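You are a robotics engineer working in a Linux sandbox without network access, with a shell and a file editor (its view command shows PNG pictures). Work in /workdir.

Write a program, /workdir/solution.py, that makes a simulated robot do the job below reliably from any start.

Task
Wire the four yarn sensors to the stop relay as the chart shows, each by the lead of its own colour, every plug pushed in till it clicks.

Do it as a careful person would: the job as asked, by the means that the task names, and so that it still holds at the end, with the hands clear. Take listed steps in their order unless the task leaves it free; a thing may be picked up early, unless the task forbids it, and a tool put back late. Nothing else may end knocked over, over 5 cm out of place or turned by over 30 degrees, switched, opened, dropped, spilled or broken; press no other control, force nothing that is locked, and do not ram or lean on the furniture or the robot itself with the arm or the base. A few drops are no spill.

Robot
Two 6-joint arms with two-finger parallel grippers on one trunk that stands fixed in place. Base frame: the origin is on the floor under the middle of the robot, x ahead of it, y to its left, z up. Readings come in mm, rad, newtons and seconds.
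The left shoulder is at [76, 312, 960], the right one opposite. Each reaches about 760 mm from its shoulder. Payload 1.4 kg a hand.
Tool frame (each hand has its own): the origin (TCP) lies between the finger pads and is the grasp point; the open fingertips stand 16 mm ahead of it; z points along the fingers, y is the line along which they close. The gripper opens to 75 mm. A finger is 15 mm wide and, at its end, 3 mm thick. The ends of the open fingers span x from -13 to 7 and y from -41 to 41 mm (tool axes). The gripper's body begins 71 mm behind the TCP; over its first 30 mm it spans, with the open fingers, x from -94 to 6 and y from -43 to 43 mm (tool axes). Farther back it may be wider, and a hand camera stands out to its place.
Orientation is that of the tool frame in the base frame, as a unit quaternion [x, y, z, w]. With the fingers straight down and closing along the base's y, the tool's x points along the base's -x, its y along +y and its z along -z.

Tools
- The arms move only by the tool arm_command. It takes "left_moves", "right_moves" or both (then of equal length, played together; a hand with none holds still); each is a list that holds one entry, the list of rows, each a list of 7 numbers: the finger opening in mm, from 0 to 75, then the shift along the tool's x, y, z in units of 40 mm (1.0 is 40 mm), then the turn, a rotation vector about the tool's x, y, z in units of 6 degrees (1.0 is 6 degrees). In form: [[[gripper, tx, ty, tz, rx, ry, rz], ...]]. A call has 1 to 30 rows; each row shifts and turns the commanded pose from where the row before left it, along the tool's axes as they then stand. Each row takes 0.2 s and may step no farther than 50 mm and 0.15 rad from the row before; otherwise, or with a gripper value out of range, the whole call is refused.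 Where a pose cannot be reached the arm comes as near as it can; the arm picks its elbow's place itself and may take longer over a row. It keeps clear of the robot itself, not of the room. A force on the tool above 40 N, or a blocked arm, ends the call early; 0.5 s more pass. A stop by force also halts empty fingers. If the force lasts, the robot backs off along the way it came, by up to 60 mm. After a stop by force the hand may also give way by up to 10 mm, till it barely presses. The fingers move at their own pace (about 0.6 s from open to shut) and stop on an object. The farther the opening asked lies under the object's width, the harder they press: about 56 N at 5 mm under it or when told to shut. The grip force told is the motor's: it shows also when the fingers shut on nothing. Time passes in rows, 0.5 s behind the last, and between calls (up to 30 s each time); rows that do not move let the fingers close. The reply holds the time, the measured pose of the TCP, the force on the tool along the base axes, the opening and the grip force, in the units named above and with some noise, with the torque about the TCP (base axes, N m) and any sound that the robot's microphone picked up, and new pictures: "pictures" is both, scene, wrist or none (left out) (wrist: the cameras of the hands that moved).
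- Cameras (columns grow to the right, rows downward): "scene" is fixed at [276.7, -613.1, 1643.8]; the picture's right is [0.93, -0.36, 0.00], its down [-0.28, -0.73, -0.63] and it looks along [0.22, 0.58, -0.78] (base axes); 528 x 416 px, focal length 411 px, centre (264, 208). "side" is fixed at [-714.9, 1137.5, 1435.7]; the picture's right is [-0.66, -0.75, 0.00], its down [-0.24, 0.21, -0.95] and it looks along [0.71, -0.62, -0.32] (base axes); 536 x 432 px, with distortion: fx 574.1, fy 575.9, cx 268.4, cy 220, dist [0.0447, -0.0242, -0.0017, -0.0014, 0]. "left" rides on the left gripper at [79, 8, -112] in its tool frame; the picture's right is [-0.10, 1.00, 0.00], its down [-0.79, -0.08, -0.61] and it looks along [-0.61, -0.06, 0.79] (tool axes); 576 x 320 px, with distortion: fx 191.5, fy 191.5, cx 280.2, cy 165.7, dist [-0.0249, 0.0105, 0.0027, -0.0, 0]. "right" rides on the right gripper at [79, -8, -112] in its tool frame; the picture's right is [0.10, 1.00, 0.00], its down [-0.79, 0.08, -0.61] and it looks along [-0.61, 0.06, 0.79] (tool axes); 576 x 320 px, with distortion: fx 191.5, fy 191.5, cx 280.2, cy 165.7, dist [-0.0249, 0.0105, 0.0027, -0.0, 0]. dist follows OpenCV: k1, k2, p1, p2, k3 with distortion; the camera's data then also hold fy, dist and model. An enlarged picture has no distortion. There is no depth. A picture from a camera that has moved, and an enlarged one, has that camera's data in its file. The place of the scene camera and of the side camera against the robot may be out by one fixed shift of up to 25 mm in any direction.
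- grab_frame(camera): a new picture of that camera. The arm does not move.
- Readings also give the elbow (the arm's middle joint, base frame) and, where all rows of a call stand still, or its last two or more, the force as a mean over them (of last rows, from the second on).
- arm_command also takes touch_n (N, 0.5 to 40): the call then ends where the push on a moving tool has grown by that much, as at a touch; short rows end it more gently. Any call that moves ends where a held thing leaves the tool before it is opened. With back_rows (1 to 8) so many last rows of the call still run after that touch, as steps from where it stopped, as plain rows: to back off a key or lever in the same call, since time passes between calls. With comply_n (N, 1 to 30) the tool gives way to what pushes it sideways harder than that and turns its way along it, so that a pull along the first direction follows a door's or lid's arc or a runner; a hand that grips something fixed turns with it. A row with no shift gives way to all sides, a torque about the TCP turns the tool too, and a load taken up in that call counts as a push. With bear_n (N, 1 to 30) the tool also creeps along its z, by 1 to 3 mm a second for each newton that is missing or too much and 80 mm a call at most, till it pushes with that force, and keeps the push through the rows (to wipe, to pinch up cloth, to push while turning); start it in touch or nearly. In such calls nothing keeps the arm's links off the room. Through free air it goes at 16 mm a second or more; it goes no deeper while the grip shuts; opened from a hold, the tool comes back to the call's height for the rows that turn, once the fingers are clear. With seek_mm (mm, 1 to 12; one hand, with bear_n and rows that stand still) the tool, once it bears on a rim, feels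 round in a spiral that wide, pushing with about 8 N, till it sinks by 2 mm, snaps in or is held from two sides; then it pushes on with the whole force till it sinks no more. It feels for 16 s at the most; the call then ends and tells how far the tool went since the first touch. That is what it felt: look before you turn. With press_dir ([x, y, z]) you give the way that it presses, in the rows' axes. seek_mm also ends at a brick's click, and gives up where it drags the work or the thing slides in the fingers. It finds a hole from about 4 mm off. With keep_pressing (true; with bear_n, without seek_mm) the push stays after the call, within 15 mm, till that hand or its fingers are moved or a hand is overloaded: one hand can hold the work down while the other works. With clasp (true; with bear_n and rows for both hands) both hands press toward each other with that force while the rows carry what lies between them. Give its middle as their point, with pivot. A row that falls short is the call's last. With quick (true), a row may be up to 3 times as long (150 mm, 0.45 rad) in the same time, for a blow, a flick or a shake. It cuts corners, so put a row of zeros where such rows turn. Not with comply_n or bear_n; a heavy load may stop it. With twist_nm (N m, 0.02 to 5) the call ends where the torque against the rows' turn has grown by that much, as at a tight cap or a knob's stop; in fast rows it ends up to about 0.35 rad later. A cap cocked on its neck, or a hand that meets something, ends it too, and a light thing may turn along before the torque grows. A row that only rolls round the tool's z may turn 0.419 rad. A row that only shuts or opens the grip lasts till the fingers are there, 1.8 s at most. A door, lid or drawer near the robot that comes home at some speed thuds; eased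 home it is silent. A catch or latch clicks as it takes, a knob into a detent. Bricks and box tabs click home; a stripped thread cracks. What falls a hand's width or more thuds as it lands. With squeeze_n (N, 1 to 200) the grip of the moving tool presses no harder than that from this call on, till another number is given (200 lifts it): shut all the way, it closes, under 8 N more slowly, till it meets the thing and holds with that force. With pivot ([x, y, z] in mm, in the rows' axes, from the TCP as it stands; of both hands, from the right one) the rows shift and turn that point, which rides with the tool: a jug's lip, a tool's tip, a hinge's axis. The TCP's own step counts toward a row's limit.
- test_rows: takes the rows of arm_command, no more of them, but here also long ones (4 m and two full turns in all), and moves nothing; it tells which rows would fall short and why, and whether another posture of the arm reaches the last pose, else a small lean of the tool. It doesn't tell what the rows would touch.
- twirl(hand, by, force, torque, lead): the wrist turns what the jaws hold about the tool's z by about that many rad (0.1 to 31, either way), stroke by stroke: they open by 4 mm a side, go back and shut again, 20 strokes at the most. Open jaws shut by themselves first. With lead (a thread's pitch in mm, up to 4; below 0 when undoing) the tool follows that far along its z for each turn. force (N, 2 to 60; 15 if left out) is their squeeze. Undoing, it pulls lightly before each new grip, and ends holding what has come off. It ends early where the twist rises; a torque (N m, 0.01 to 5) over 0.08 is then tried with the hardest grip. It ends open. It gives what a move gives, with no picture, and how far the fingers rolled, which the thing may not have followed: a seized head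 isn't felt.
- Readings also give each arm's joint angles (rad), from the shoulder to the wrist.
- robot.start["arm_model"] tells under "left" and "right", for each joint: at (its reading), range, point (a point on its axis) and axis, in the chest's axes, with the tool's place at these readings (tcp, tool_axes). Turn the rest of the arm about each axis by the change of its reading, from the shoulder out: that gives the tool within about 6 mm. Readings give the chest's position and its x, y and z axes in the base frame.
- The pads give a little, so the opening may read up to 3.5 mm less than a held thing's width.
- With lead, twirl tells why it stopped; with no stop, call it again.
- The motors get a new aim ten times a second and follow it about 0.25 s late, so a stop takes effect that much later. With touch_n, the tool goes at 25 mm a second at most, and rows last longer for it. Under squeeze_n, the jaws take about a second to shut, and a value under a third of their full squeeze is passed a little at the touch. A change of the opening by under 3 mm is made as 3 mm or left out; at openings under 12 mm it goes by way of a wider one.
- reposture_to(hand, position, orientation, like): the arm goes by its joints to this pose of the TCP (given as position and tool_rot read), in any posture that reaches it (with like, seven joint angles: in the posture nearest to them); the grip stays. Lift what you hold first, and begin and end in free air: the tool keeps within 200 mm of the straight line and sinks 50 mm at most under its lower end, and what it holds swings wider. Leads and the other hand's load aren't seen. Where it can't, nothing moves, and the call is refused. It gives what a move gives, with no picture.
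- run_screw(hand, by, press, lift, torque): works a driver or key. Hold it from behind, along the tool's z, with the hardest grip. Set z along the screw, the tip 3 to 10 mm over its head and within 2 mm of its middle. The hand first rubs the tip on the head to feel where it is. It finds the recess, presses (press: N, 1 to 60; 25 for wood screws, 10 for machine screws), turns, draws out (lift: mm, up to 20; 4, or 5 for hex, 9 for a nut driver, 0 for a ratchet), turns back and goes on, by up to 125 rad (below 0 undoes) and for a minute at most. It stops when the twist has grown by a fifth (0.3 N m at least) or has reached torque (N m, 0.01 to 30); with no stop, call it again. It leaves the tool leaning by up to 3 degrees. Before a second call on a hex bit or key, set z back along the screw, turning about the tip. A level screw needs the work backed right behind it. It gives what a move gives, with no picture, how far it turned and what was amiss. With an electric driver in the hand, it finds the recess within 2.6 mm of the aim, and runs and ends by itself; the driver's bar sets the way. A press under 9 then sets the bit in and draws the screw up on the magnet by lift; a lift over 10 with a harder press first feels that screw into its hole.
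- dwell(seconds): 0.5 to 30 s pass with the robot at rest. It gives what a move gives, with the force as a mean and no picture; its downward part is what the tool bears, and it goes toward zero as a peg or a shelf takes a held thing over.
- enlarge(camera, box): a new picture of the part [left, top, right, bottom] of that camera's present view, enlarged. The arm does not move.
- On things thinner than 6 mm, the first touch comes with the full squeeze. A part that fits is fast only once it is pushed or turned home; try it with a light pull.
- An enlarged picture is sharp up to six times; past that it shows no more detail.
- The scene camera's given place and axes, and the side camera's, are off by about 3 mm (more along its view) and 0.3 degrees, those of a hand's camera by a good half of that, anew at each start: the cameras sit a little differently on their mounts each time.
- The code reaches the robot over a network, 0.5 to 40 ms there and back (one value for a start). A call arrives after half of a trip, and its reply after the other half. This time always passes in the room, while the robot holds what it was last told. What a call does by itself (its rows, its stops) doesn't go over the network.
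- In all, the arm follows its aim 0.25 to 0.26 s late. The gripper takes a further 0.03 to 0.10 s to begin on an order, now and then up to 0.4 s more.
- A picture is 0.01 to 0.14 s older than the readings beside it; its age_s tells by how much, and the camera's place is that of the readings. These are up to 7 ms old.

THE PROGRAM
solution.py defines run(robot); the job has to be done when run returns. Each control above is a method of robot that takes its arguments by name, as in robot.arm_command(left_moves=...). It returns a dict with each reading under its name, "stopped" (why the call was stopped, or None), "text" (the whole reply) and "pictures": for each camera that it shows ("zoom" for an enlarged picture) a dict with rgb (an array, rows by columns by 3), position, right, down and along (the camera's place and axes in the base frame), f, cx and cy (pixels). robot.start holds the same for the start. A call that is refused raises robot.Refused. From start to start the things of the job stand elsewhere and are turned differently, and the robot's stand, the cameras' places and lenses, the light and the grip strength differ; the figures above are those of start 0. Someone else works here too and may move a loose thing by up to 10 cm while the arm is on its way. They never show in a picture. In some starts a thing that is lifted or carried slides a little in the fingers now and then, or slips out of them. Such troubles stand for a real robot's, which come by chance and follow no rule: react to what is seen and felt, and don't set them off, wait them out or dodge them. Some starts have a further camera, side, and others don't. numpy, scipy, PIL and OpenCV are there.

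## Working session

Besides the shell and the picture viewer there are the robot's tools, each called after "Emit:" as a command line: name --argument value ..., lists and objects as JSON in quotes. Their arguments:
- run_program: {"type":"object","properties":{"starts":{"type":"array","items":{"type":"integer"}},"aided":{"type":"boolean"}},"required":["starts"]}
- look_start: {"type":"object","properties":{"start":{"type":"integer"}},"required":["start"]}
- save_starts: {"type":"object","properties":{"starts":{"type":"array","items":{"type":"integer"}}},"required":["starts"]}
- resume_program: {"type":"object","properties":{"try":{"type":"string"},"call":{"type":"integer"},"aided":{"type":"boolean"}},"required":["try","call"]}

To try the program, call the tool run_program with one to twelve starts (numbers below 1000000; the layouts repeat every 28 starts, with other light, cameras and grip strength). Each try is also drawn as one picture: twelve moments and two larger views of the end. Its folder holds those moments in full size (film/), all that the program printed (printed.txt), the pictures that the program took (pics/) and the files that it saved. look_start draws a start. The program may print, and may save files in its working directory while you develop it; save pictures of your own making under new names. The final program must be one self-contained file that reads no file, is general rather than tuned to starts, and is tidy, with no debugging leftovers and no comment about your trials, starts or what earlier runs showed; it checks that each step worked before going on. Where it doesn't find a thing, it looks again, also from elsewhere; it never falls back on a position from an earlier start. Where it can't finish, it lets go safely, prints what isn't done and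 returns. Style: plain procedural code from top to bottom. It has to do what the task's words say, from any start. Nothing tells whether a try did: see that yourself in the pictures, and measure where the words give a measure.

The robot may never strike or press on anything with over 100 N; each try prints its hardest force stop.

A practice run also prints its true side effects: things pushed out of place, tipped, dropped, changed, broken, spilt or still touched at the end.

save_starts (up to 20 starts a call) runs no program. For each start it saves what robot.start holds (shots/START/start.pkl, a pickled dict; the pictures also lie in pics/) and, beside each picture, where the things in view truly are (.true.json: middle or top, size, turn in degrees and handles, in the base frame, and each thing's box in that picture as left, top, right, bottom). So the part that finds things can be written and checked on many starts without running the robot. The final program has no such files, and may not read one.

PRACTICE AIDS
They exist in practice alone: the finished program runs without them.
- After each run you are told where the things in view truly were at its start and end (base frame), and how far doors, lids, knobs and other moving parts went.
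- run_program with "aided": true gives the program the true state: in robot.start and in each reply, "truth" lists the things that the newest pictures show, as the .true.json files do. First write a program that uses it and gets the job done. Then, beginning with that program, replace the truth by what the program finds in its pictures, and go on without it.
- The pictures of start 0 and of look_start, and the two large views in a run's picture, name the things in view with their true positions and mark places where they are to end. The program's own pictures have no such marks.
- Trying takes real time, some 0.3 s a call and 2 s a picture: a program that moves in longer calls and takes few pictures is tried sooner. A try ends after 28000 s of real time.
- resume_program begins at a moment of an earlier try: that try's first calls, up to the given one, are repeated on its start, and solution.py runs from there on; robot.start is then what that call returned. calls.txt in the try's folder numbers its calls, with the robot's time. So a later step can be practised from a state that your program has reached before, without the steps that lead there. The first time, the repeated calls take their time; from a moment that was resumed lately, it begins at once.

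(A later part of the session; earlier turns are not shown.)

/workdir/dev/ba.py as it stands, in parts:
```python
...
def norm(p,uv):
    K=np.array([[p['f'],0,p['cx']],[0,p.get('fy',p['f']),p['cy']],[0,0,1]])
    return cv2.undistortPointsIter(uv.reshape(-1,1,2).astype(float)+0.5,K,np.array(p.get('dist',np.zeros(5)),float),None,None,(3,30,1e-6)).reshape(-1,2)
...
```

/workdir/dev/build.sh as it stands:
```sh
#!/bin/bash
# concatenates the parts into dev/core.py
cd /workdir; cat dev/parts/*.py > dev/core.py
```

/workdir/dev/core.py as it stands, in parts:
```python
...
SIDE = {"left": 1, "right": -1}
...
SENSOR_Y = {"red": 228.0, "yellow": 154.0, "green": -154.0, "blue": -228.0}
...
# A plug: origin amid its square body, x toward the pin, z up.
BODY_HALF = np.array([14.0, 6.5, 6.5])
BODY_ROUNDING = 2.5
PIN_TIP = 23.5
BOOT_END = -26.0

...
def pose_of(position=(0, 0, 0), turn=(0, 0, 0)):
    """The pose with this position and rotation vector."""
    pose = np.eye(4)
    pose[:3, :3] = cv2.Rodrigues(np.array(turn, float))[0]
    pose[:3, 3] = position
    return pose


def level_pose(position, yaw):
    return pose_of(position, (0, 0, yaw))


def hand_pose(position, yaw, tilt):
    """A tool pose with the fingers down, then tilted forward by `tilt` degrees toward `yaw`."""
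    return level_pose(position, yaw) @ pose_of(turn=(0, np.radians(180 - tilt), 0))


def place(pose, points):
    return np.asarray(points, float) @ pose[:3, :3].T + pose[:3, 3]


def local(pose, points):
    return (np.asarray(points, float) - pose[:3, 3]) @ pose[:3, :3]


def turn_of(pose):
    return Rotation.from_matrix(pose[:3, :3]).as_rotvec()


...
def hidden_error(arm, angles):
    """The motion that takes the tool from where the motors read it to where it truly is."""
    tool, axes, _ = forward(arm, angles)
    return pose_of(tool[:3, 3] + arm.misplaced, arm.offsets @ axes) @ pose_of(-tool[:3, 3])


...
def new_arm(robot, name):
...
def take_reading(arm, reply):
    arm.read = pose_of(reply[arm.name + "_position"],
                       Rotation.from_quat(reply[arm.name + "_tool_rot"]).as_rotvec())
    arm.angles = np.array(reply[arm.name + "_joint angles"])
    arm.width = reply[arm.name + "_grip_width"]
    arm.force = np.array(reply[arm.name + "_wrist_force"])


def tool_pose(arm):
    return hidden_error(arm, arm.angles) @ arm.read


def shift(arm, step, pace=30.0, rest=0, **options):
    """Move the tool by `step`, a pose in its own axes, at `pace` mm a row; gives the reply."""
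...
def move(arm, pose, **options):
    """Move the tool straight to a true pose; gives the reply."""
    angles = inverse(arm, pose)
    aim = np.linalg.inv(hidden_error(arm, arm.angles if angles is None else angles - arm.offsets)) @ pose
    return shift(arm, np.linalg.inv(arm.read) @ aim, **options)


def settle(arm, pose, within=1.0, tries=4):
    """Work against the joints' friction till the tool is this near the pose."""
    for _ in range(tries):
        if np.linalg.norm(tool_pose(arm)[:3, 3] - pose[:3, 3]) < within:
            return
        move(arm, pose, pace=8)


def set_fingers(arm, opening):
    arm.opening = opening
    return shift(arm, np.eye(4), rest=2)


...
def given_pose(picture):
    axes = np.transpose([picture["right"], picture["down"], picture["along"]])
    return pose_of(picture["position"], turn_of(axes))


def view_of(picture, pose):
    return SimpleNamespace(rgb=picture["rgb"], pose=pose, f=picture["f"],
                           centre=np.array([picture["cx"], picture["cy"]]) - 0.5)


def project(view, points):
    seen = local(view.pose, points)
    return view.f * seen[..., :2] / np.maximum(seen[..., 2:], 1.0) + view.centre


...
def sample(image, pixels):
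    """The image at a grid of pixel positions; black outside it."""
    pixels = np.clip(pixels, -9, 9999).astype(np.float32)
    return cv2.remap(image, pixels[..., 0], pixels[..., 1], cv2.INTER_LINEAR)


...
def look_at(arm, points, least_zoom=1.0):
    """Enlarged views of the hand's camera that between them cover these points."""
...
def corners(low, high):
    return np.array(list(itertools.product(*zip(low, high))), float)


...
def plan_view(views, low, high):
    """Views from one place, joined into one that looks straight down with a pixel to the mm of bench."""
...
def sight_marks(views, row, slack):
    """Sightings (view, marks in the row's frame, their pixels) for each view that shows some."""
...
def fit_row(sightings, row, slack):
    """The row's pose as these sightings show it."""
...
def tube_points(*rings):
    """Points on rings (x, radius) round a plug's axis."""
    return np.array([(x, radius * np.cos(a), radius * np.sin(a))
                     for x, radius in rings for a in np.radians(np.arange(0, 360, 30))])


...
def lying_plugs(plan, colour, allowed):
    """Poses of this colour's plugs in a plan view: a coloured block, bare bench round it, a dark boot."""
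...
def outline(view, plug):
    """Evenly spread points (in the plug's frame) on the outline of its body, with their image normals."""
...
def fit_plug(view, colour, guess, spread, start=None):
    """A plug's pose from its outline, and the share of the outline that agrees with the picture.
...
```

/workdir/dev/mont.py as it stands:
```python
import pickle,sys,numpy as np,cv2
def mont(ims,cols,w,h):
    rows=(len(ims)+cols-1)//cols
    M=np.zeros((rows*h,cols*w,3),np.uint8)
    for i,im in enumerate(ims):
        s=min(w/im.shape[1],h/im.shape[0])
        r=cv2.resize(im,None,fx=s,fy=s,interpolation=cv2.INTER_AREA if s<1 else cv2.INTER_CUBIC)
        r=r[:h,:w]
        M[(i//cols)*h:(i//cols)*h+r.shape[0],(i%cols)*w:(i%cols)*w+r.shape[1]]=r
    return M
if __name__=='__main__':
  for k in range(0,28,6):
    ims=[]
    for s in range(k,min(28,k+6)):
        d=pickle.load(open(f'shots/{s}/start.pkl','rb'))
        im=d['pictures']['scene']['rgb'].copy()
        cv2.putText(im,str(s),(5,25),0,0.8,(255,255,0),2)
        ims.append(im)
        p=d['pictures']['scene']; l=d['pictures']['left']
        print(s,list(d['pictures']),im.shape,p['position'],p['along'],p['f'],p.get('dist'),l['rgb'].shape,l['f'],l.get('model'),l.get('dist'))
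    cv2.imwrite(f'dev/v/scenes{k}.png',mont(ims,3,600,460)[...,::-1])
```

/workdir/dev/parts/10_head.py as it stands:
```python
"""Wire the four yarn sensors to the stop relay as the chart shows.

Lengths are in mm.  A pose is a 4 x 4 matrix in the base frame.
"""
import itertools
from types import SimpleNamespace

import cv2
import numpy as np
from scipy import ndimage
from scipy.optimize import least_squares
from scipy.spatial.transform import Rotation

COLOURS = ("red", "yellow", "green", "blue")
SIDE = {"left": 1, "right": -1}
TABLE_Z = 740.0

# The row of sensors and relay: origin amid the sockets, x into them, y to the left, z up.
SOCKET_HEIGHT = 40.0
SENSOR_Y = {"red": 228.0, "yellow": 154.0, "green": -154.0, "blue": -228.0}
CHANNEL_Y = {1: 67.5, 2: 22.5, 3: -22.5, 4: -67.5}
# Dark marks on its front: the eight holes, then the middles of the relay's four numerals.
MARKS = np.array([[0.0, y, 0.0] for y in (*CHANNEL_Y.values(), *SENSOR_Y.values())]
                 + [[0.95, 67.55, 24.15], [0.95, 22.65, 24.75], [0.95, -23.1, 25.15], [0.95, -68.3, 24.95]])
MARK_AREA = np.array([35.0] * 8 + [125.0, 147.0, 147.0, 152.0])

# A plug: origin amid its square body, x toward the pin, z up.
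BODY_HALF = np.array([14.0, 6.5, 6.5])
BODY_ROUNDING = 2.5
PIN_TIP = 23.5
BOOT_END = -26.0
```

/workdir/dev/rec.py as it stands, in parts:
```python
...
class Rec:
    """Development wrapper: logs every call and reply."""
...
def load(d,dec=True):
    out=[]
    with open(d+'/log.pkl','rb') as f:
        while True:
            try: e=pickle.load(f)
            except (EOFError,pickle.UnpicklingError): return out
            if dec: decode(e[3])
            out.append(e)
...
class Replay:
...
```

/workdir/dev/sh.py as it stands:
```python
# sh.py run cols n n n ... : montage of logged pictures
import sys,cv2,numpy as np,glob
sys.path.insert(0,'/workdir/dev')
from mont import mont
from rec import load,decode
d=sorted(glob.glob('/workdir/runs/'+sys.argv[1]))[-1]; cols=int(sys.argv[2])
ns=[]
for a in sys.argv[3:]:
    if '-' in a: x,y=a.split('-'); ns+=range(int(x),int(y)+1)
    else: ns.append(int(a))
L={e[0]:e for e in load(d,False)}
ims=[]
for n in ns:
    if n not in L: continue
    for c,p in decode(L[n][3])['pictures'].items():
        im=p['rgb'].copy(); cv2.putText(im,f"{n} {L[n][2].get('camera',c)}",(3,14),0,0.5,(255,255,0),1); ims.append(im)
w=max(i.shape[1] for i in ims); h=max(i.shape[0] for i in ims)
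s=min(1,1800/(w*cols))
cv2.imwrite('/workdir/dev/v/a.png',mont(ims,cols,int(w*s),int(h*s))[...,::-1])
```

Emit:
run_program --starts '[3]' --aided true

```text
start 3: the program ran to its end; ended at 42 s after 38 calls; force stops 0; side effects: none; picture: runs/009_start3/film.png
truly, at the start (base frame, mm): red lead middle [487.0, 491.0, 742.0]; red plug middle [624.0, 486.0, 746.0], turned -102.0 degrees; red plug middle [614.0, 441.0, 746.0], turned -102.0 degrees; yellow lead middle [419.0, 351.0, 742.0]; yellow plug middle [557.0, 356.0, 746.0], turned -97.0 degrees; yellow plug middle [551.0, 311.0, 746.0], turned -97.0 degrees; green lead middle [572.0, -355.0, 743.0]; green plug middle [673.0, -263.0, 746.0], turned -58.0 degrees; green plug middle [698.0, -302.0, 746.0], turned -58.0 degrees; blue lead middle [456.0, -380.0, 742.0]; blue plug middle [590.0, -402.0, 746.0], turned -109.0 degrees; blue plug middle [575.0, -446.0, 746.0], turned -101.0 degrees
truly, at the end (base frame, mm): red lead middle [487.0, 491.0, 742.0]; red plug middle [624.0, 486.0, 746.0], turned -102.0 degrees; red plug middle [614.0, 441.0, 746.0], turned -102.0 degrees; yellow lead middle [419.0, 351.0, 742.0]; yellow plug middle [557.0, 356.0, 746.0], turned -97.0 degrees; yellow plug middle [551.0, 311.0, 746.0], turned -97.0 degrees; green lead middle [572.0, -355.0, 743.0]; green plug middle [673.0, -263.0, 746.0], turned -58.0 degrees; green plug middle [698.0, -302.0, 746.0], turned -58.0 degrees; blue lead middle [456.0, -380.0, 742.0]; blue plug middle [590.0, -402.0, 746.0], turned -109.0 degrees; blue plug middle [575.0, -446.0, 746.0], turned -101.0 degrees; wiring chart middle [800.0, 69.0, 873.0], turned -94.0 degrees
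row [488.4   3.6 780. ] 0.14519967957322563 26
top 30
top 33
top 36
hover 38
```

```bash
cd /workdir; python3 dev/sh.py 009_start3 2 30 33 36 38
```

```text
(no output)
```

View /workdir/dev/v/a.png

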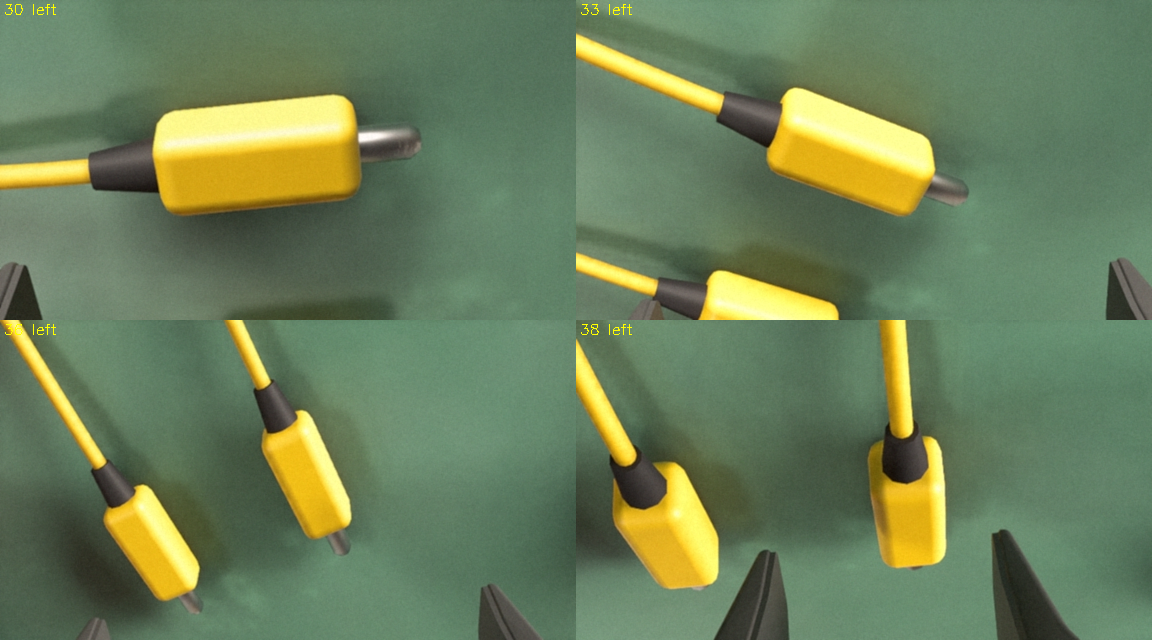

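```bash
cd /workdir; sed -i 's/BODY_HALF = np.array(\[14.0/BODY_HALF = np.array([15.0/; s/PIN_TIP = 23.5/PIN_TIP = 25.0/; s/BOOT_END = -26.0/BOOT_END = -25.0/' dev/parts/10_head.py; bash dev/build.sh; cat > dev/t8.py <<'E'
from rec import *
import core,time
from core import *
from mont import mont
np.set_printoptions(suppress=True,precision=2,linewidth=200)
d='/workdir/runs/009_start3'
L=load(d); R=Replay(d); arm=new_arm(R,'left'); row,cal=pickle.load(open(d+'/cal.pkl','rb')); arm.offsets,arm.misplaced=cal[0]
print(np.degrees(arm.offsets),arm.misplaced)
plug=level_pose((557,356,746.5),np.radians(-7))
def draw(v,P,im=None,col=(255,0,255)):
    im=v.rgb.copy() if im is None else im
    pts,_=outline(v,P)
    for p in project(v,place(P,np.r_[pts,tube_points((-15,4),(-25,2.8),(23,2.5))])): cv2.circle(im,tuple(np.round(p*8).astype(int).tolist()),4,col,-1,cv2.LINE_AA,3)
    return im
for rnd in (1.5,2.0,3.0,2.5):
  core.BODY_ROUNDING=rnd; ims=[]
  for n in (30,33,36,38):
    take_reading(arm,L[n-1][3]); p=L[n][3]['pictures']['zoom']; v=view_of(p,hidden_error(arm,arm.angles)@given_pose(p))
    t0=time.time()
    F=lying_plugs(plan_view([v],(500,300),(620,420)),'yellow',True)
    F.sort(key=lambda f:np.linalg.norm(f[1][:3,3]-plug[:3,3])); t1=time.time()
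    P,q=fit_plug(v,'yellow',F[0][1],np.array([10,10,10,5,5,10.]))
    e=np.linalg.inv(plug)@P
    print(rnd,n,round(F[0][0],2),local(plug,F[0][1][:3,3]),'fit',e[:3,3],np.degrees(turn_of(e)),round(q,2),round(t1-t0,2),round(time.time()-t1,2))
    ims.append(draw(v,P))
cv2.imwrite('dev/v/a.png',mont(ims,2,576,320)[...,::-1])
E
python3 dev/t8.py
```

```text
[ 0.15  0.33 -0.    0.33  0.33 -0.34 -2.62] [-2.    3.37 -0.33]
1.5 30 1.51 [-3.8  3.7  0. ] fit [-4.19  1.4  -4.62] [-5.89  1.79 -0.38] 0.89 0.28 0.06
1.5 33 1.53 [-3.39  4.39  0.  ] fit [-1.92  0.85 -6.64] [-3.8   1.56 -0.15] 0.94 0.28 0.05
1.5 36 1.57 [-1.42  4.95  0.  ] fit [-0.7   3.65 -6.51] [ 1.82  3.37 -0.4 ] 0.94 0.26 0.04
1.5 38 1.37 [5.5 4.8 0. ] fit [ 1.54  5.3  -1.42] [-0.37  5.19 -0.22] 0.88 0.37 0.05
2.0 30 1.53 [-3.8  3.7  0. ] fit [-4.16  1.36 -4.61] [-2.54  1.7  -0.43] 0.94 0.28 0.04
2.0 33 1.54 [-3.39  4.39  0.  ] fit [-2.44  1.97 -4.68] [-1.39  2.01 -0.4 ] 0.99 0.26 0.04
2.0 36 1.56 [-1.42  4.95  0.  ] fit [-1.66  4.07 -4.25] [ 1.92  3.16 -0.36] 0.96 0.25 0.04
2.0 38 1.38 [5.5 4.8 0. ] fit [ 0.57  5.31 -0.89] [-0.41  4.59 -0.28] 0.9 0.36 0.04
3.0 30 1.52 [-4.76  3.58  0.  ] fit [-4.09  2.86 -1.46] [ 5.26 -0.82  0.85] 1.0 0.27 0.04
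3.0 33 1.54 [-3.39  4.39  0.  ] fit [-3.69  4.92  0.35] [ 3.12  4.13 -1.81] 0.98 0.27 0.04
3.0 36 1.57 [-1.42  4.95  0.  ] fit [-3.77  5.02  0.88] [ 1.83  2.73 -0.26] 1.0 0.26 0.04
3.0 38 1.4 [5.5 4.8 0. ] fit [-1.46  5.33 -0.04] [-0.35  1.74 -0.29] 0.97 0.32 0.04
2.5 30 1.53 [-3.8  3.7  0. ] fit [-4.12  1.98 -3.29] [ 0.63  1.41 -0.35] 1.0 0.25 0.04
2.5 33 1.55 [-3.39  4.39  0.  ] fit [-2.93  3.14 -2.67] [ 1.12  3.   -1.01] 1.0 0.25 0.04
2.5 36 1.56 [-1.42  4.95  0.  ] fit [-2.55  4.47 -2.04] [ 2.09  2.79 -0.22] 1.0 0.26 0.04
2.5 38 1.39 [5.38 5.74 0.  ] fit [-0.5   5.32 -0.41] [-0.45  3.46 -0.33] 0.97 0.35 0.04
```

View /workdir/dev/v/a.png

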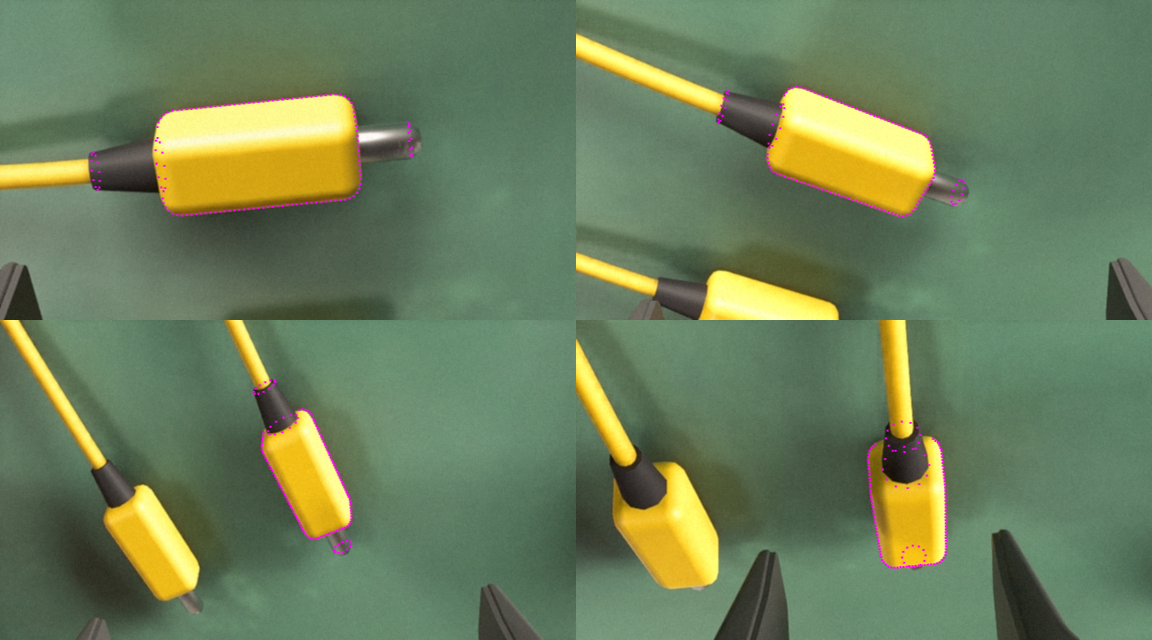

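```bash
cd /workdir; sed -i 's/BODY_ROUNDING = 2.5/BODY_ROUNDING = 2.9/' dev/parts/10_head.py; bash dev/build.sh; cat > dev/res.py <<'E'
import pickle
from rec import *
from core import *
np.set_printoptions(suppress=True,precision=1,linewidth=200)
def restore(robot,d,openings=(75,75)):
    d='/workdir/runs/'+d
    R=Replay(d); arms=[new_arm(R,n) for n in SIDE]; row,cal=pickle.load(open(d+'/cal.pkl','rb'))
    r=robot.dwell(seconds=0.5)
    for a,c,o in zip(arms,cal,openings):
        a.robot=robot; a.offsets,a.misplaced=c; take_reading(a,r); a.opening=o
    return arms,row
def pp(P): return f'{P[:3,3]}{np.degrees(turn_of(P))}'
def extra(r):
    return [l for l in r['text'].split('\n') if not l.startswith(('left_','right_','chest','clock','left joints','right joints'))]
def draw(v,P,im=None,col=(255,0,255)):
    im=v.rgb.copy() if im is None else im
    pts,_=outline(v,P)
    for p in project(v,place(P,np.r_[pts,tube_points((-15,4),(-25,2.8),(23,2.5))])): cv2.circle(im,tuple(np.round(p*8).astype(int).tolist()),4,col,-1,cv2.LINE_AA,3)
    return im
E
cat > solution.py <<'E'
import sys,pickle
sys.path.insert(0,'/workdir/dev')
from res import *
inv=np.linalg.inv
def run(robot):
    robot=Rec(robot); arms,row=restore(robot,'009_start3',(34,75)); arm,other=arms
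    plug=level_pose((557,361,746.5),np.radians(-7))
    G=hand_pose((-4,0,0),0,32)@pose_of((0,0,-10))
    box=corners((-35,-25,-10),(35,25,10))
    v=look_at(arm,place(plug,box))[0]
    plug,q=fit_plug(v,'yellow',plug,np.array([10,10,10,3,3,10.]))
    print(pp(plug),q)
    move(arm,plug@G@pose_of((0,0,-12)),pace=10); settle(arm,plug@G@pose_of((0,0,-12)))
    v=look_at(arm,place(plug,box))[0]
    plug,q=fit_plug(v,'yellow',plug,np.array([10,10,10,3,3,10.])); print(robot.n,pp(plug),q)
    r=move(arm,plug@G@pose_of((0,0,8)),pace=4,touch_n=5); print(extra(r),arm.force,pp(inv(plug@G)@tool_pose(arm)))
    v=look_at(arm,place(plug,box))[0]
    plug,q=fit_plug(v,'yellow',plug,np.array([10,10,10,3,3,10.])); print(robot.n,pp(plug),q,pp(inv(plug@G)@tool_pose(arm)))
    shift(arm,pose_of((0,0,-3))); print(arm.force,pp(inv(plug@G)@tool_pose(arm)))
    r=set_fingers(arm,0); print(extra(r),arm.width,r['left_grip_force'],arm.force)
    def inhand():
        g=tool_pose(arm)@inv(G); v=look_at(arm,place(g,box))[0]
        P,q=fit_plug(v,'yellow',g,np.array([5,3,5,3,8,3.])); print(robot.n,'in hand',pp(inv(g)@P),round(q,2),arm.width); return inv(P)@tool_pose(arm)
    inhand()
    move(arm,pose_of((0,0,40))@tool_pose(arm),rest=2); inhand()
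    sock=row@pose_of((0,SENSOR_Y['yellow'],0))
    move(arm,sock@pose_of((-90,190,10))@G)
    move(arm,sock@pose_of((-70,0,0))@G,rest=2); H=inhand()
    move(other,sock@hand_pose((-30,-130,20),np.radians(80),25))
    for back in (60,42):
        move(arm,sock@pose_of((-back,0,0))@H,pace=10); settle(arm,sock@pose_of((-back,0,0))@H)
        vs=look_at(arm,place(sock,corners((0,-140,-20),(0,90,40))),2.4)+look_at(arm,place(sock,corners((0,-10,-10),(0,10,10))))
        S=sight_marks(vs,row,25); print(robot.n,[m[:,1] for _,m,_ in S]); 
        if S: print(pp(inv(sock)@fit_row(S,row,25)@inv(row)@sock))
        inhand()
        look_at(other,place(sock,corners((-70,0,-20),(10,0,30))))
E

```

```text
(no output)
```

Emit:
resume_program --try "009_start3" --call 38 --aided true

```text
start 3: the program ran to its end; ended at 65 s after 31 calls; force stops 0; side effects: sm yellow lead a is still touched; picture: runs/010_start3/film.png
truly, at the start (base frame, mm): red lead middle [487.0, 491.0, 742.0]; red plug middle [624.0, 486.0, 746.0], turned -102.0 degrees; red plug middle [614.0, 441.0, 746.0], turned -102.0 degrees; yellow lead middle [419.0, 351.0, 742.0]; yellow plug middle [557.0, 356.0, 746.0], turned -97.0 degrees; yellow plug middle [551.0, 311.0, 746.0], turned -97.0 degrees; green lead middle [572.0, -355.0, 743.0]; green plug middle [673.0, -263.0, 746.0], turned -58.0 degrees; green plug middle [698.0, -302.0, 746.0], turned -58.0 degrees; blue lead middle [456.0, -380.0, 742.0]; blue plug middle [590.0, -402.0, 746.0], turned -109.0 degrees; blue plug middle [575.0, -446.0, 746.0], turned -101.0 degrees
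truly, at the end (base frame, mm): red lead middle [487.0, 491.0, 742.0]; red plug middle [624.0, 486.0, 746.0], turned -102.0 degrees; red plug middle [614.0, 441.0, 746.0], turned -102.0 degrees; yellow lead middle [409.0, 155.0, 756.0]; yellow plug middle [442.0, 154.0, 782.0], turned -88.0 degrees; yellow plug middle [528.0, 298.0, 746.0], turned -49.0 degrees; green lead middle [572.0, -355.0, 743.0]; green plug middle [673.0, -263.0, 746.0], turned -58.0 degrees; green plug middle [698.0, -302.0, 746.0], turned -58.0 degrees; blue lead middle [456.0, -380.0, 742.0]; blue plug middle [590.0, -402.0, 746.0], turned -109.0 degrees; blue plug middle [575.0, -446.0, 746.0], turned -101.0 degrees; wiring chart middle [800.0, 69.0, 873.0], turned -94.0 degrees
[557.8 361.5 745.5][ 0.4  1.1 -7.2] 0.7425742574257426
7 [557.1 361.9 745.7][-0.6  1.7 -7.4] 0.93
["stopped in row 3 (left hand): the force on the tool changed by as much as was asked; the commanded pose now lies on the row's line, as far along as the tool got"] [ 1.4  0.6 -1.2] [ 1.8 -1.2 -7.5][-0.7 -0.2  0.4]
9 [557.5 361.3 746.3][-0.7  1.7 -7.4] 0.94 [ 2.4 -0.7 -7.3][-0.8 -0.1  0.4]
[ 2.  -0.6 -0.9] [ 3.5 -1.2 -9.2][-0.8 -0.   0.5]
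[] 11.9 55.3 [ 0.1  0.5 -0.1]
12 in hand [14.8  0.9 -8.7][-1.  -4.2 -1.2] 0.66 11.9
14 in hand [15.9  0.9 -9.5][-0.6 -4.9 -0.9] 0.7 11.9
17 in hand [13.   1.  -5.1][ -0.2 -21.6  -1.7] 0.55 11.5
23 [array([228. ,  67.5, 154. ,  22.5,  67.5,  22.6]), array([154. , 228. ,  67.5,  22.5,  22.6,  67.5])]
[ 2.7  0.8 -2.5][-0.   0.2  0.1]
24 in hand [13.6  0.9 -5.2][ -2.7 -20.3  -2.5] 0.51 11.5
29 [array([ 67.5,  22.5, 154. , 228. ,  22.6,  67.5]), array([ 22.5,  67.5, 154. , 228. ,  67.5])]
[ 2.1 -0.4 -2.4][-0.1 -0.2 -0.2]
30 in hand [10.6  1.5 -3.1][ -3.4 -21.2  -2.5] 0.66 11.5
```

```bash
cd /workdir; python3 dev/sh.py 010_start3 3 2 7 9 12 14 17 22 23 25 28 29 31
```

```text
(no output)
```

View /workdir/dev/v/a.png

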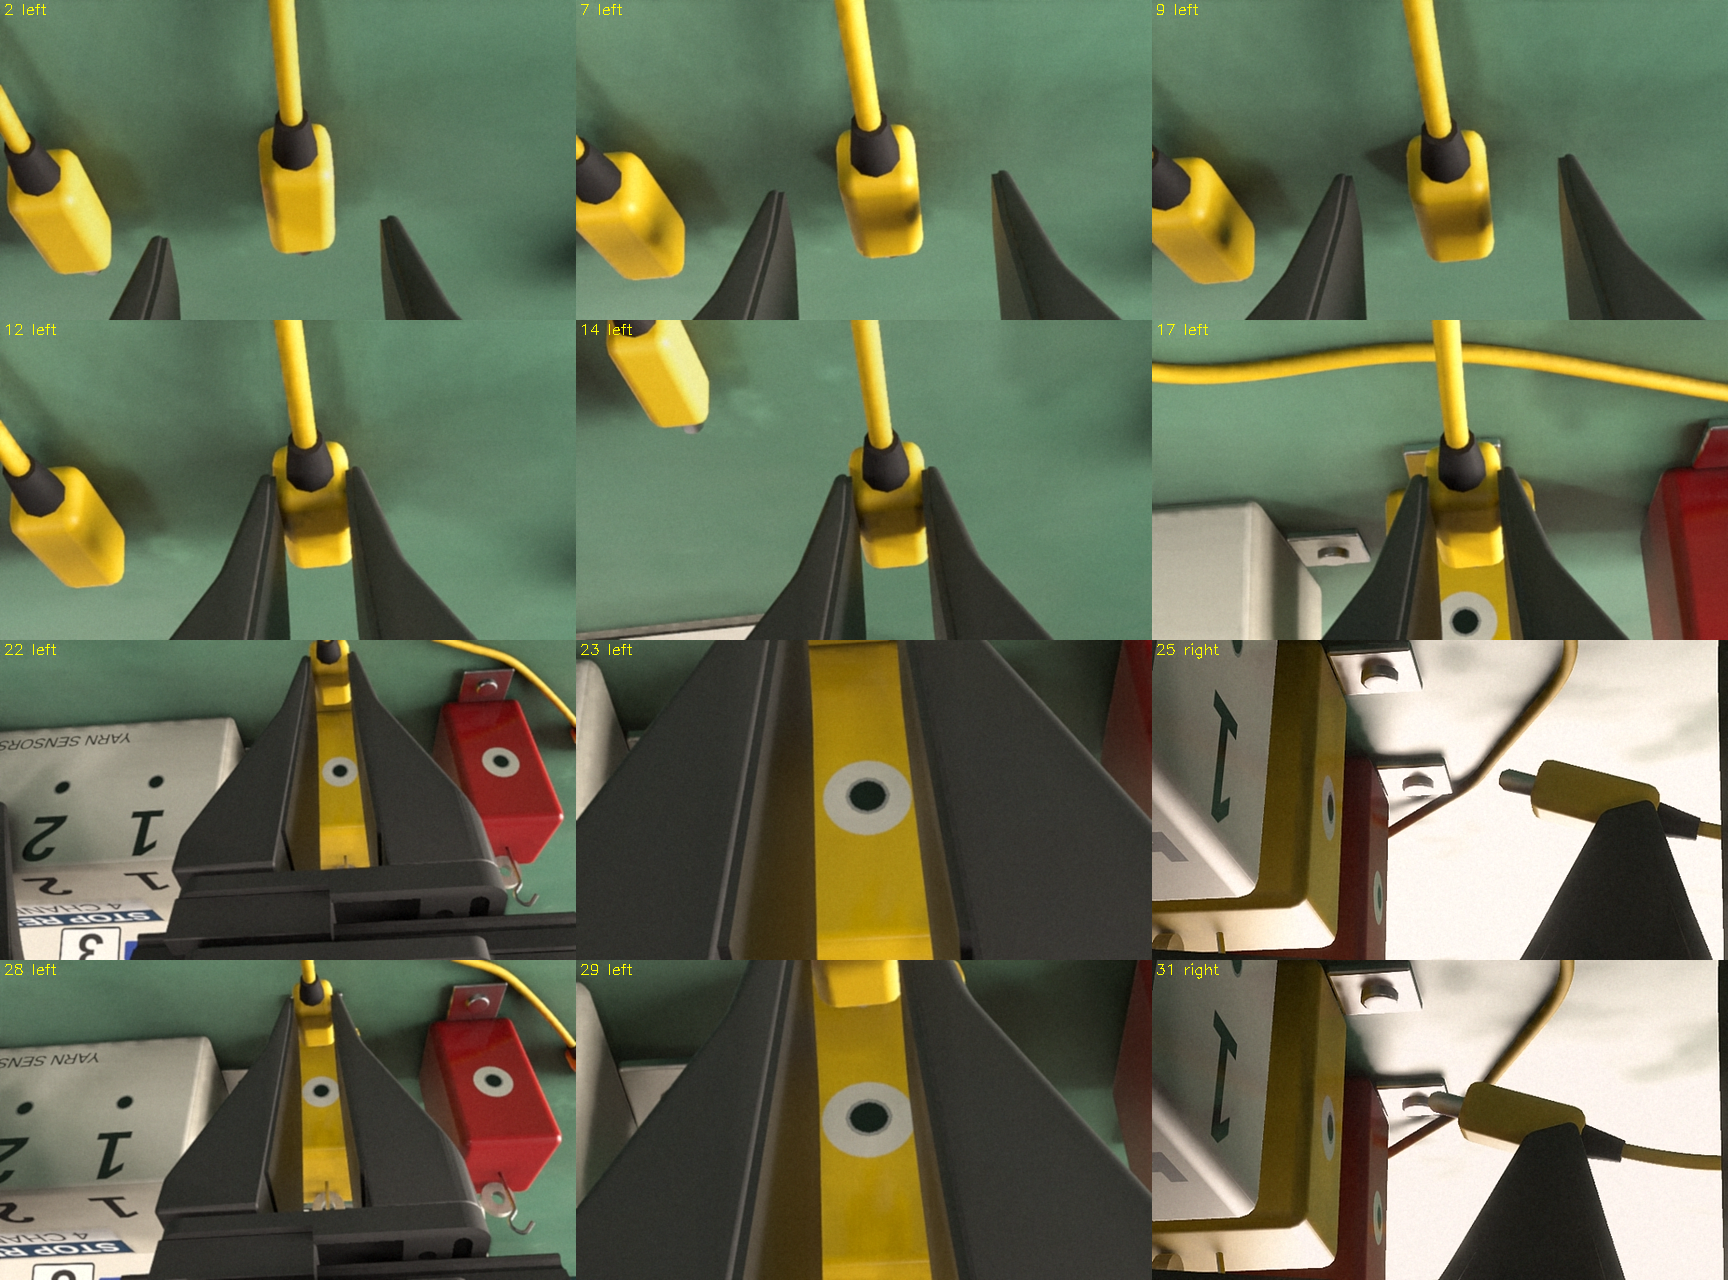

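```bash
cd /workdir; cat > solution.py <<'E'
import sys,pickle
sys.path.insert(0,'/workdir/dev')
from res import *
inv=np.linalg.inv
def run(robot):
    robot=Rec(robot); arms,row=restore(robot,'009_start3',(34,75)); arm,other=arms
    arm.opening=0
    move(arm,pose_of((0,0,120))@tool_pose(arm))
    T=hand_pose((400,60,900),0,32)
    move(arm,T); move(other,hand_pose((400,-250,950),np.radians(70),30))
    out=[]
    for dx,dy,dz in ((0,-60,-45),(-40,-140,0)):
        move(other,hand_pose((400+dx,60+dy,900+dz+20),np.radians(88),38),rest=3)
        T=tool_pose(arm); print(local(T,(tool_pose(other)@other.camera)[:3,3]))
        out.append((T,look_at(other,place(T,corners((-60,0,-70),(30,0,25)))),look_at(other,place(T,corners((-120,0,-220),(130,0,25))))))
    pickle.dump(out,open('prof.pkl','wb'))
E

```

```text
(no output)
```

Emit:
resume_program --try "009_start3" --call 38 --aided true

```text
start 3: the program ran to its end; ended at 55 s after 10 calls; force stops 0; side effects: none; picture: runs/011_start3/film.png
truly, at the start (base frame, mm): red lead middle [487.0, 491.0, 742.0]; red plug middle [624.0, 486.0, 746.0], turned -102.0 degrees; red plug middle [614.0, 441.0, 746.0], turned -102.0 degrees; yellow lead middle [419.0, 351.0, 742.0]; yellow plug middle [557.0, 356.0, 746.0], turned -97.0 degrees; yellow plug middle [551.0, 311.0, 746.0], turned -97.0 degrees; green lead middle [572.0, -355.0, 743.0]; green plug middle [673.0, -263.0, 746.0], turned -58.0 degrees; green plug middle [698.0, -302.0, 746.0], turned -58.0 degrees; blue lead middle [456.0, -380.0, 742.0]; blue plug middle [590.0, -402.0, 746.0], turned -109.0 degrees; blue plug middle [575.0, -446.0, 746.0], turned -101.0 degrees
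truly, at the end (base frame, mm): red lead middle [487.0, 491.0, 742.0]; red plug middle [624.0, 486.0, 746.0], turned -102.0 degrees; red plug middle [614.0, 441.0, 746.0], turned -102.0 degrees; yellow lead middle [419.0, 351.0, 742.0]; yellow plug middle [557.0, 356.0, 746.0], turned -97.0 degrees; yellow plug middle [551.0, 311.0, 746.0], turned -97.0 degrees; green lead middle [572.0, -355.0, 743.0]; green plug middle [673.0, -263.0, 746.0], turned -58.0 degrees; green plug middle [698.0, -302.0, 746.0], turned -58.0 degrees; blue lead middle [456.0, -380.0, 742.0]; blue plug middle [590.0, -402.0, 746.0], turned -109.0 degrees; blue plug middle [575.0, -446.0, 746.0], turned -101.0 degrees; wiring chart middle [800.0, 69.0, 873.0], turned -94.0 degrees
[ -13.4 -199.7   -8.6]
[   1.6 -263.2  -60.3]
```

```bash
cd /workdir; cat > dev/t9.py <<'E'
from res import *
import glob
from mont import mont
O=pickle.load(open(sorted(glob.glob('/workdir/runs/*/prof.pkl'))[-1],'rb'))
ims=[]
for (T,a,b),(k,(x0,x1,z0,z1),s) in zip(O,((0,(-70,30,-75,25),8),(1,(-130,137,-240,27),3))):
    v=(a,b)[k][0]
    x,z=np.meshgrid(np.arange(x0,x1,1/s),np.arange(z0,z1,1/s))
    im=sample(v.rgb,project(v,place(T,np.dstack([x,0*x,z])))); im=(255*(im/255.)**0.6).astype(np.uint8)
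    st=10 if k==0 else 20
    for g in range(-300,300,st):
        cv2.line(im,((g-x0)*s,0),((g-x0)*s,2000),(255,255,0) if g==0 else (0,120,255),1); cv2.putText(im,str(g),((g-x0)*s+2,12),0,0.4,(255,0,0))
        cv2.line(im,(0,(g-z0)*s),(2000,(g-z0)*s),(255,255,0) if g==0 else (0,120,255),1); cv2.putText(im,str(g),(2,(g-z0)*s-2),0,0.4,(255,0,0))
    ims.append(im[:800,:800])
cv2.imwrite('dev/v/a.png',np.hstack(ims)[...,::-1])
E
python3 dev/t9.py
```

```text
(no output)
```

View /workdir/dev/v/a.png

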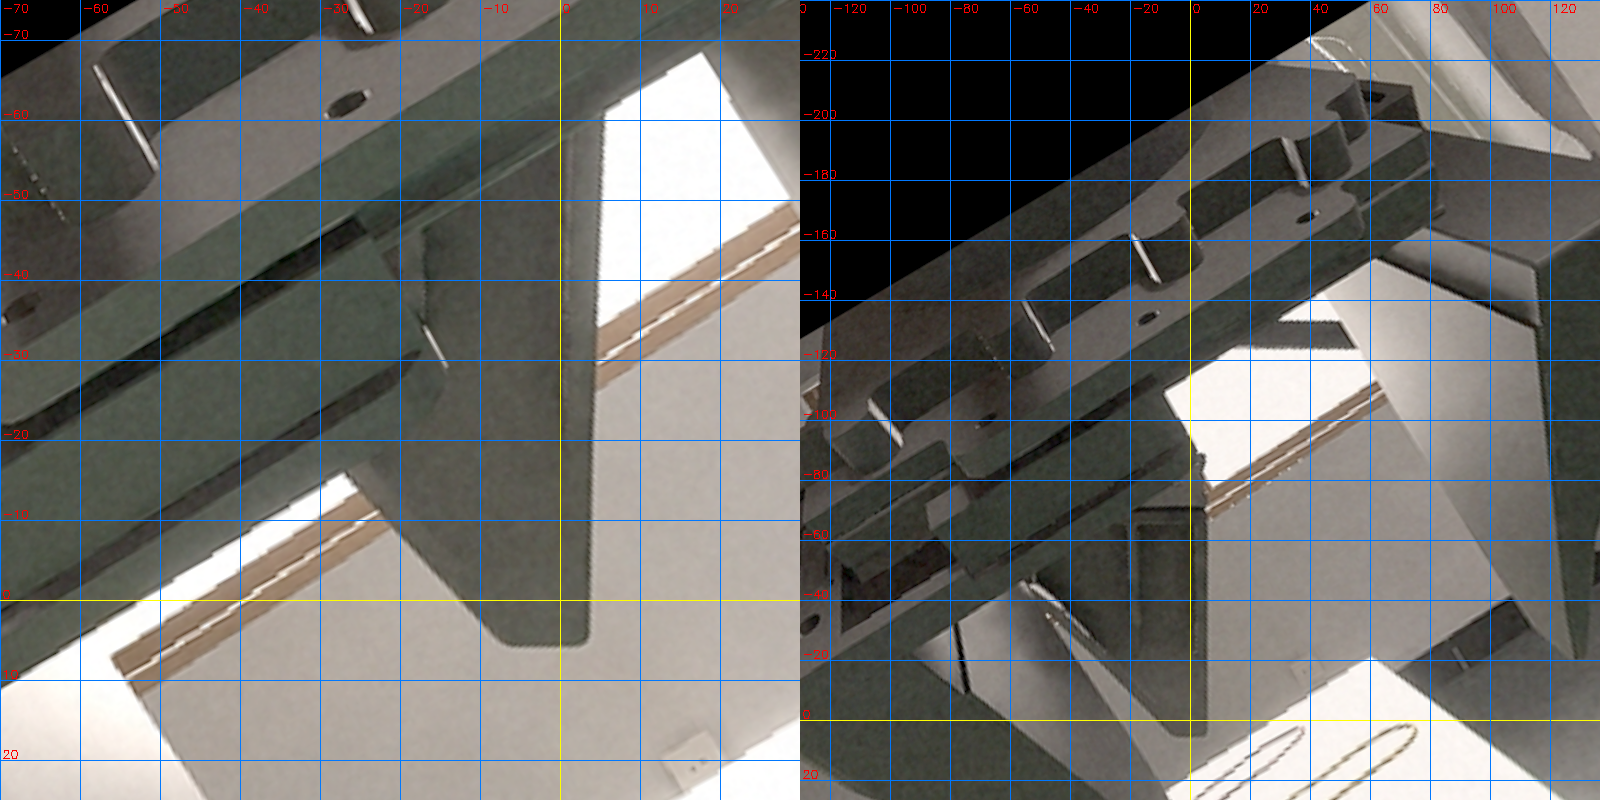

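```bash
cd /workdir; cat > solution.py <<'E'
import sys,pickle
sys.path.insert(0,'/workdir/dev')
from res import *
import core
inv=np.linalg.inv
def run(robot):
    robot=Rec(robot); arms,row=restore(robot,'009_start3',(34,75)); arm,other=arms
    plug=level_pose((557,361,746.5),np.radians(-7))
    G=hand_pose((-7,0,-5.5),0,32)@pose_of((-7,0,-16))
    box=corners((-35,-25,-10),(35,25,10))
    v=look_at(arm,place(plug,box))[0]
    plug,q=fit_plug(v,'yellow',plug,np.array([10,10,10,3,3,10.]))
    move(arm,plug@G@pose_of((0,0,-12)),pace=10); settle(arm,plug@G@pose_of((0,0,-12)))
    v=look_at(arm,place(plug,box))[0]
    plug,q=fit_plug(v,'yellow',plug,np.array([10,10,10,3,3,10.])); print(robot.n,pp(plug),q)
    for i in range(3):
        r=move(arm,plug@G,pace=6); print(extra(r),arm.force,pp(inv(plug@G)@tool_pose(arm)))
    v=look_at(arm,place(plug,box))[0]
    plug,q=fit_plug(v,'yellow',plug,np.array([10,10,10,3,3,10.])); print(robot.n,pp(plug),q,pp(G@inv(tool_pose(arm))@plug))
    r=set_fingers(arm,0); print(extra(r),arm.width,r['left_grip_force'],arm.force)
    o=core.outline
    def o2(v,P):
        p,n=o(v,P); k=(abs(p[:,1])<5.5)|(p[:,0]<-11); return p[k],n[k]
    core.outline=o2
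    def inhand():
        g=tool_pose(arm)@inv(G); v=look_at(arm,place(g,box))[0]
        P,q=fit_plug(v,'yellow',g,np.array([3,3,3,1,8,1.])); print(robot.n,'in hand',pp(inv(g)@P),round(q,2),arm.width); return inv(P)@tool_pose(arm)
    inhand()
    move(arm,pose_of((0,0,40))@tool_pose(arm),rest=2); inhand()
    sock=row@pose_of((0,SENSOR_Y['yellow'],0))
    move(arm,sock@pose_of((-90,190,10))@G)
    move(arm,sock@pose_of((-60,37,0))@G,rest=2); H=inhand()
    move(other,sock@hand_pose((-30,-130,20),np.radians(80),35))
    for back in (45,40,32):
        move(arm,sock@pose_of((-back,0,0))@H,pace=10); settle(arm,sock@pose_of((-back,0,0))@H)
        vs=look_at(arm,place(sock,corners((0,-100,-10),(0,90,30))),2.4)+look_at(arm,place(sock,corners((0,-10,-10),(0,10,10))))
        S=sight_marks(vs,row,25); print(robot.n,[m[:,1] for _,m,_ in S]); 
        new=fit_row(S,row,25)@pose_of((0,SENSOR_Y['yellow'],0)); print(pp(inv(sock)@new),pp(inv(new)@tool_pose(arm)@inv(H))); sock=new
    look_at(other,place(sock,corners((-70,0,-20),(10,0,30))))
    pickle.dump((sock,H),open('st.pkl','wb')); print(robot.n)
    for i in range(10):
        r=shift(arm,inv(H)@pose_of((3,0,0))@H,pace=3); print(extra(r),arm.force,pp(inv(sock)@tool_pose(arm)@inv(H)))
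        if i%2: look_at(other,place(sock,corners((-70,0,-20),(10,0,30))))
    print(r.keys())
E

```

```text
(no output)
```

Emit:
resume_program --try "009_start3" --call 38 --aided true

```text
start 3: the program ran to its end; ended at 78 s after 48 calls; force stops 0; side effects: sm yellow lead a is still touched; picture: runs/012_start3/film.png
truly, at the start (base frame, mm): red lead middle [487.0, 491.0, 742.0]; red plug middle [624.0, 486.0, 746.0], turned -102.0 degrees; red plug middle [614.0, 441.0, 746.0], turned -102.0 degrees; yellow lead middle [419.0, 351.0, 742.0]; yellow plug middle [557.0, 356.0, 746.0], turned -97.0 degrees; yellow plug middle [551.0, 311.0, 746.0], turned -97.0 degrees; green lead middle [572.0, -355.0, 743.0]; green plug middle [673.0, -263.0, 746.0], turned -58.0 degrees; green plug middle [698.0, -302.0, 746.0], turned -58.0 degrees; blue lead middle [456.0, -380.0, 742.0]; blue plug middle [590.0, -402.0, 746.0], turned -109.0 degrees; blue plug middle [575.0, -446.0, 746.0], turned -101.0 degrees
truly, at the end (base frame, mm): red lead middle [487.0, 491.0, 742.0]; red plug middle [624.0, 486.0, 746.0], turned -102.0 degrees; red plug middle [614.0, 441.0, 746.0], turned -102.0 degrees; yellow lead middle [411.0, 161.0, 754.0]; yellow plug middle [460.0, 156.0, 785.0], turned -91.0 degrees; yellow plug middle [527.0, 297.0, 746.0], turned -49.0 degrees; green lead middle [572.0, -355.0, 743.0]; green plug middle [673.0, -263.0, 746.0], turned -58.0 degrees; green plug middle [698.0, -302.0, 746.0], turned -58.0 degrees; blue lead middle [456.0, -380.0, 742.0]; blue plug middle [590.0, -402.0, 746.0], turned -109.0 degrees; blue plug middle [575.0, -446.0, 746.0], turned -101.0 degrees; wiring chart middle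 [800.0, 69.0, 873.0], turned -94.0 degrees
7 [575.3 357.7 738.8][-0.7 -7.  -3. ] 0.594059405940594
[] [-6.8  0.1  4.3] [-3.   0.3 -4.5][0.1 0.5 0.4]
[] [-5.6  0.2  8.5] [-3.4  1.  -3.8][-0.3  0.2 -0.2]
[] [-8.7 -1.4 13.1] [-3.3  0.7 -3.4][-0.3 -0.1 -0.4]
11 [558.7 359.3 744.8][-0.3  1.5 -7.5] 0.7244897959183674 [-16.8  -0.    3.4][-0.1  8.7 -5. ]
[] 11.9 54.8 [-3.   0.5  4.3]
13 in hand [-5.7  1.  -2.8][0.3 2.1 0.7] 0.87 11.9
15 in hand [-4.9  0.3 -3.4][0.4 1.6 0.7] 0.85 11.9
18 in hand [-2.9 -0.1 -3.5][-0.2  0.7  0. ] 0.41 11.9
23 [array([228. ,  67.5, 154. ,  67.5])]
[ 2.7 -1.1 -1.3][-0.1 -0.  -0.1] [-47.6   0.3   1.4][-0.  -0.   0.2]
27 [array([ 67.5, 154. , 228. ,  67.5])]
[ 0.6  1.6 -0.1][0.  0.2 0.1] [-40.3  -1.6  -0.9][ 0.1 -0.1  0.1]
32 [array([154. , 228. ,  67.5,  67.5])]
[-0.  -0.6  0.5][-0.  -0.1  0.1] [-31.7   0.1  -1. ][-0.1  0.2 -0.3]
33
[] [-0.2 -0.5 -0.4] [-29.2  -0.   -0.5][-0.   0.1 -0.1]
[] [-1.6  0.6  0.1] [-26.2  -0.2   0.5][-0.   0.1 -0.1]
[] [-3.5  0.3  0.6] [-23.9   0.7  -0.1][-0.   0.1 -0.1]
[] [-1.   0.9 -0.3] [-21.1   0.7  -0.2][-0.   0.1 -0.1]
[] [-2.2 -0.6  0.2] [-17.7   0.6   0.8][-0. -0. -0.]
[] [-0.8  0.4 -0.3] [-14.7   1.    0.5][-0. -0. -0.]
[] [-1.7  0.1  0.1] [-11.9   0.5   0.5][-0.   0.1 -0. ]
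[] [-2.   0.3  0.2] [-12.4   0.8  -0.7][ 0.2  0.9 -0.2]
[] [-4.9  0.7  1.5] [-12.7   0.5  -1.9][ 0.3  1.7 -0.4]
[] [-3.6 -0.1  1.7] [-12.9   1.   -1.9][ 0.3  2.3 -0.5]
dict_keys(['stopped', 'text', 'clock', 'left_position', 'left_tool_rot', 'left_wrist_force', 'left_torque', 'left_grip_width', 'left_grip_force', 'left_joint angles', 'left_elbow', 'right_position', 'right_tool_rot', 'right_wrist_force', 'right_torque', 'right_grip_width', 'right_grip_force', 'right_joint angles', 'right_elbow', "left joints allow a turn about the tool's z of", 'chest position', 'chest axes', 'truth', 'pictures'])
```

```bash
cd /workdir; python3 dev/sh.py 012_start3 3 7 11 13 15 18 23 27 31 32 33 42 48
```

```text
(no output)
```

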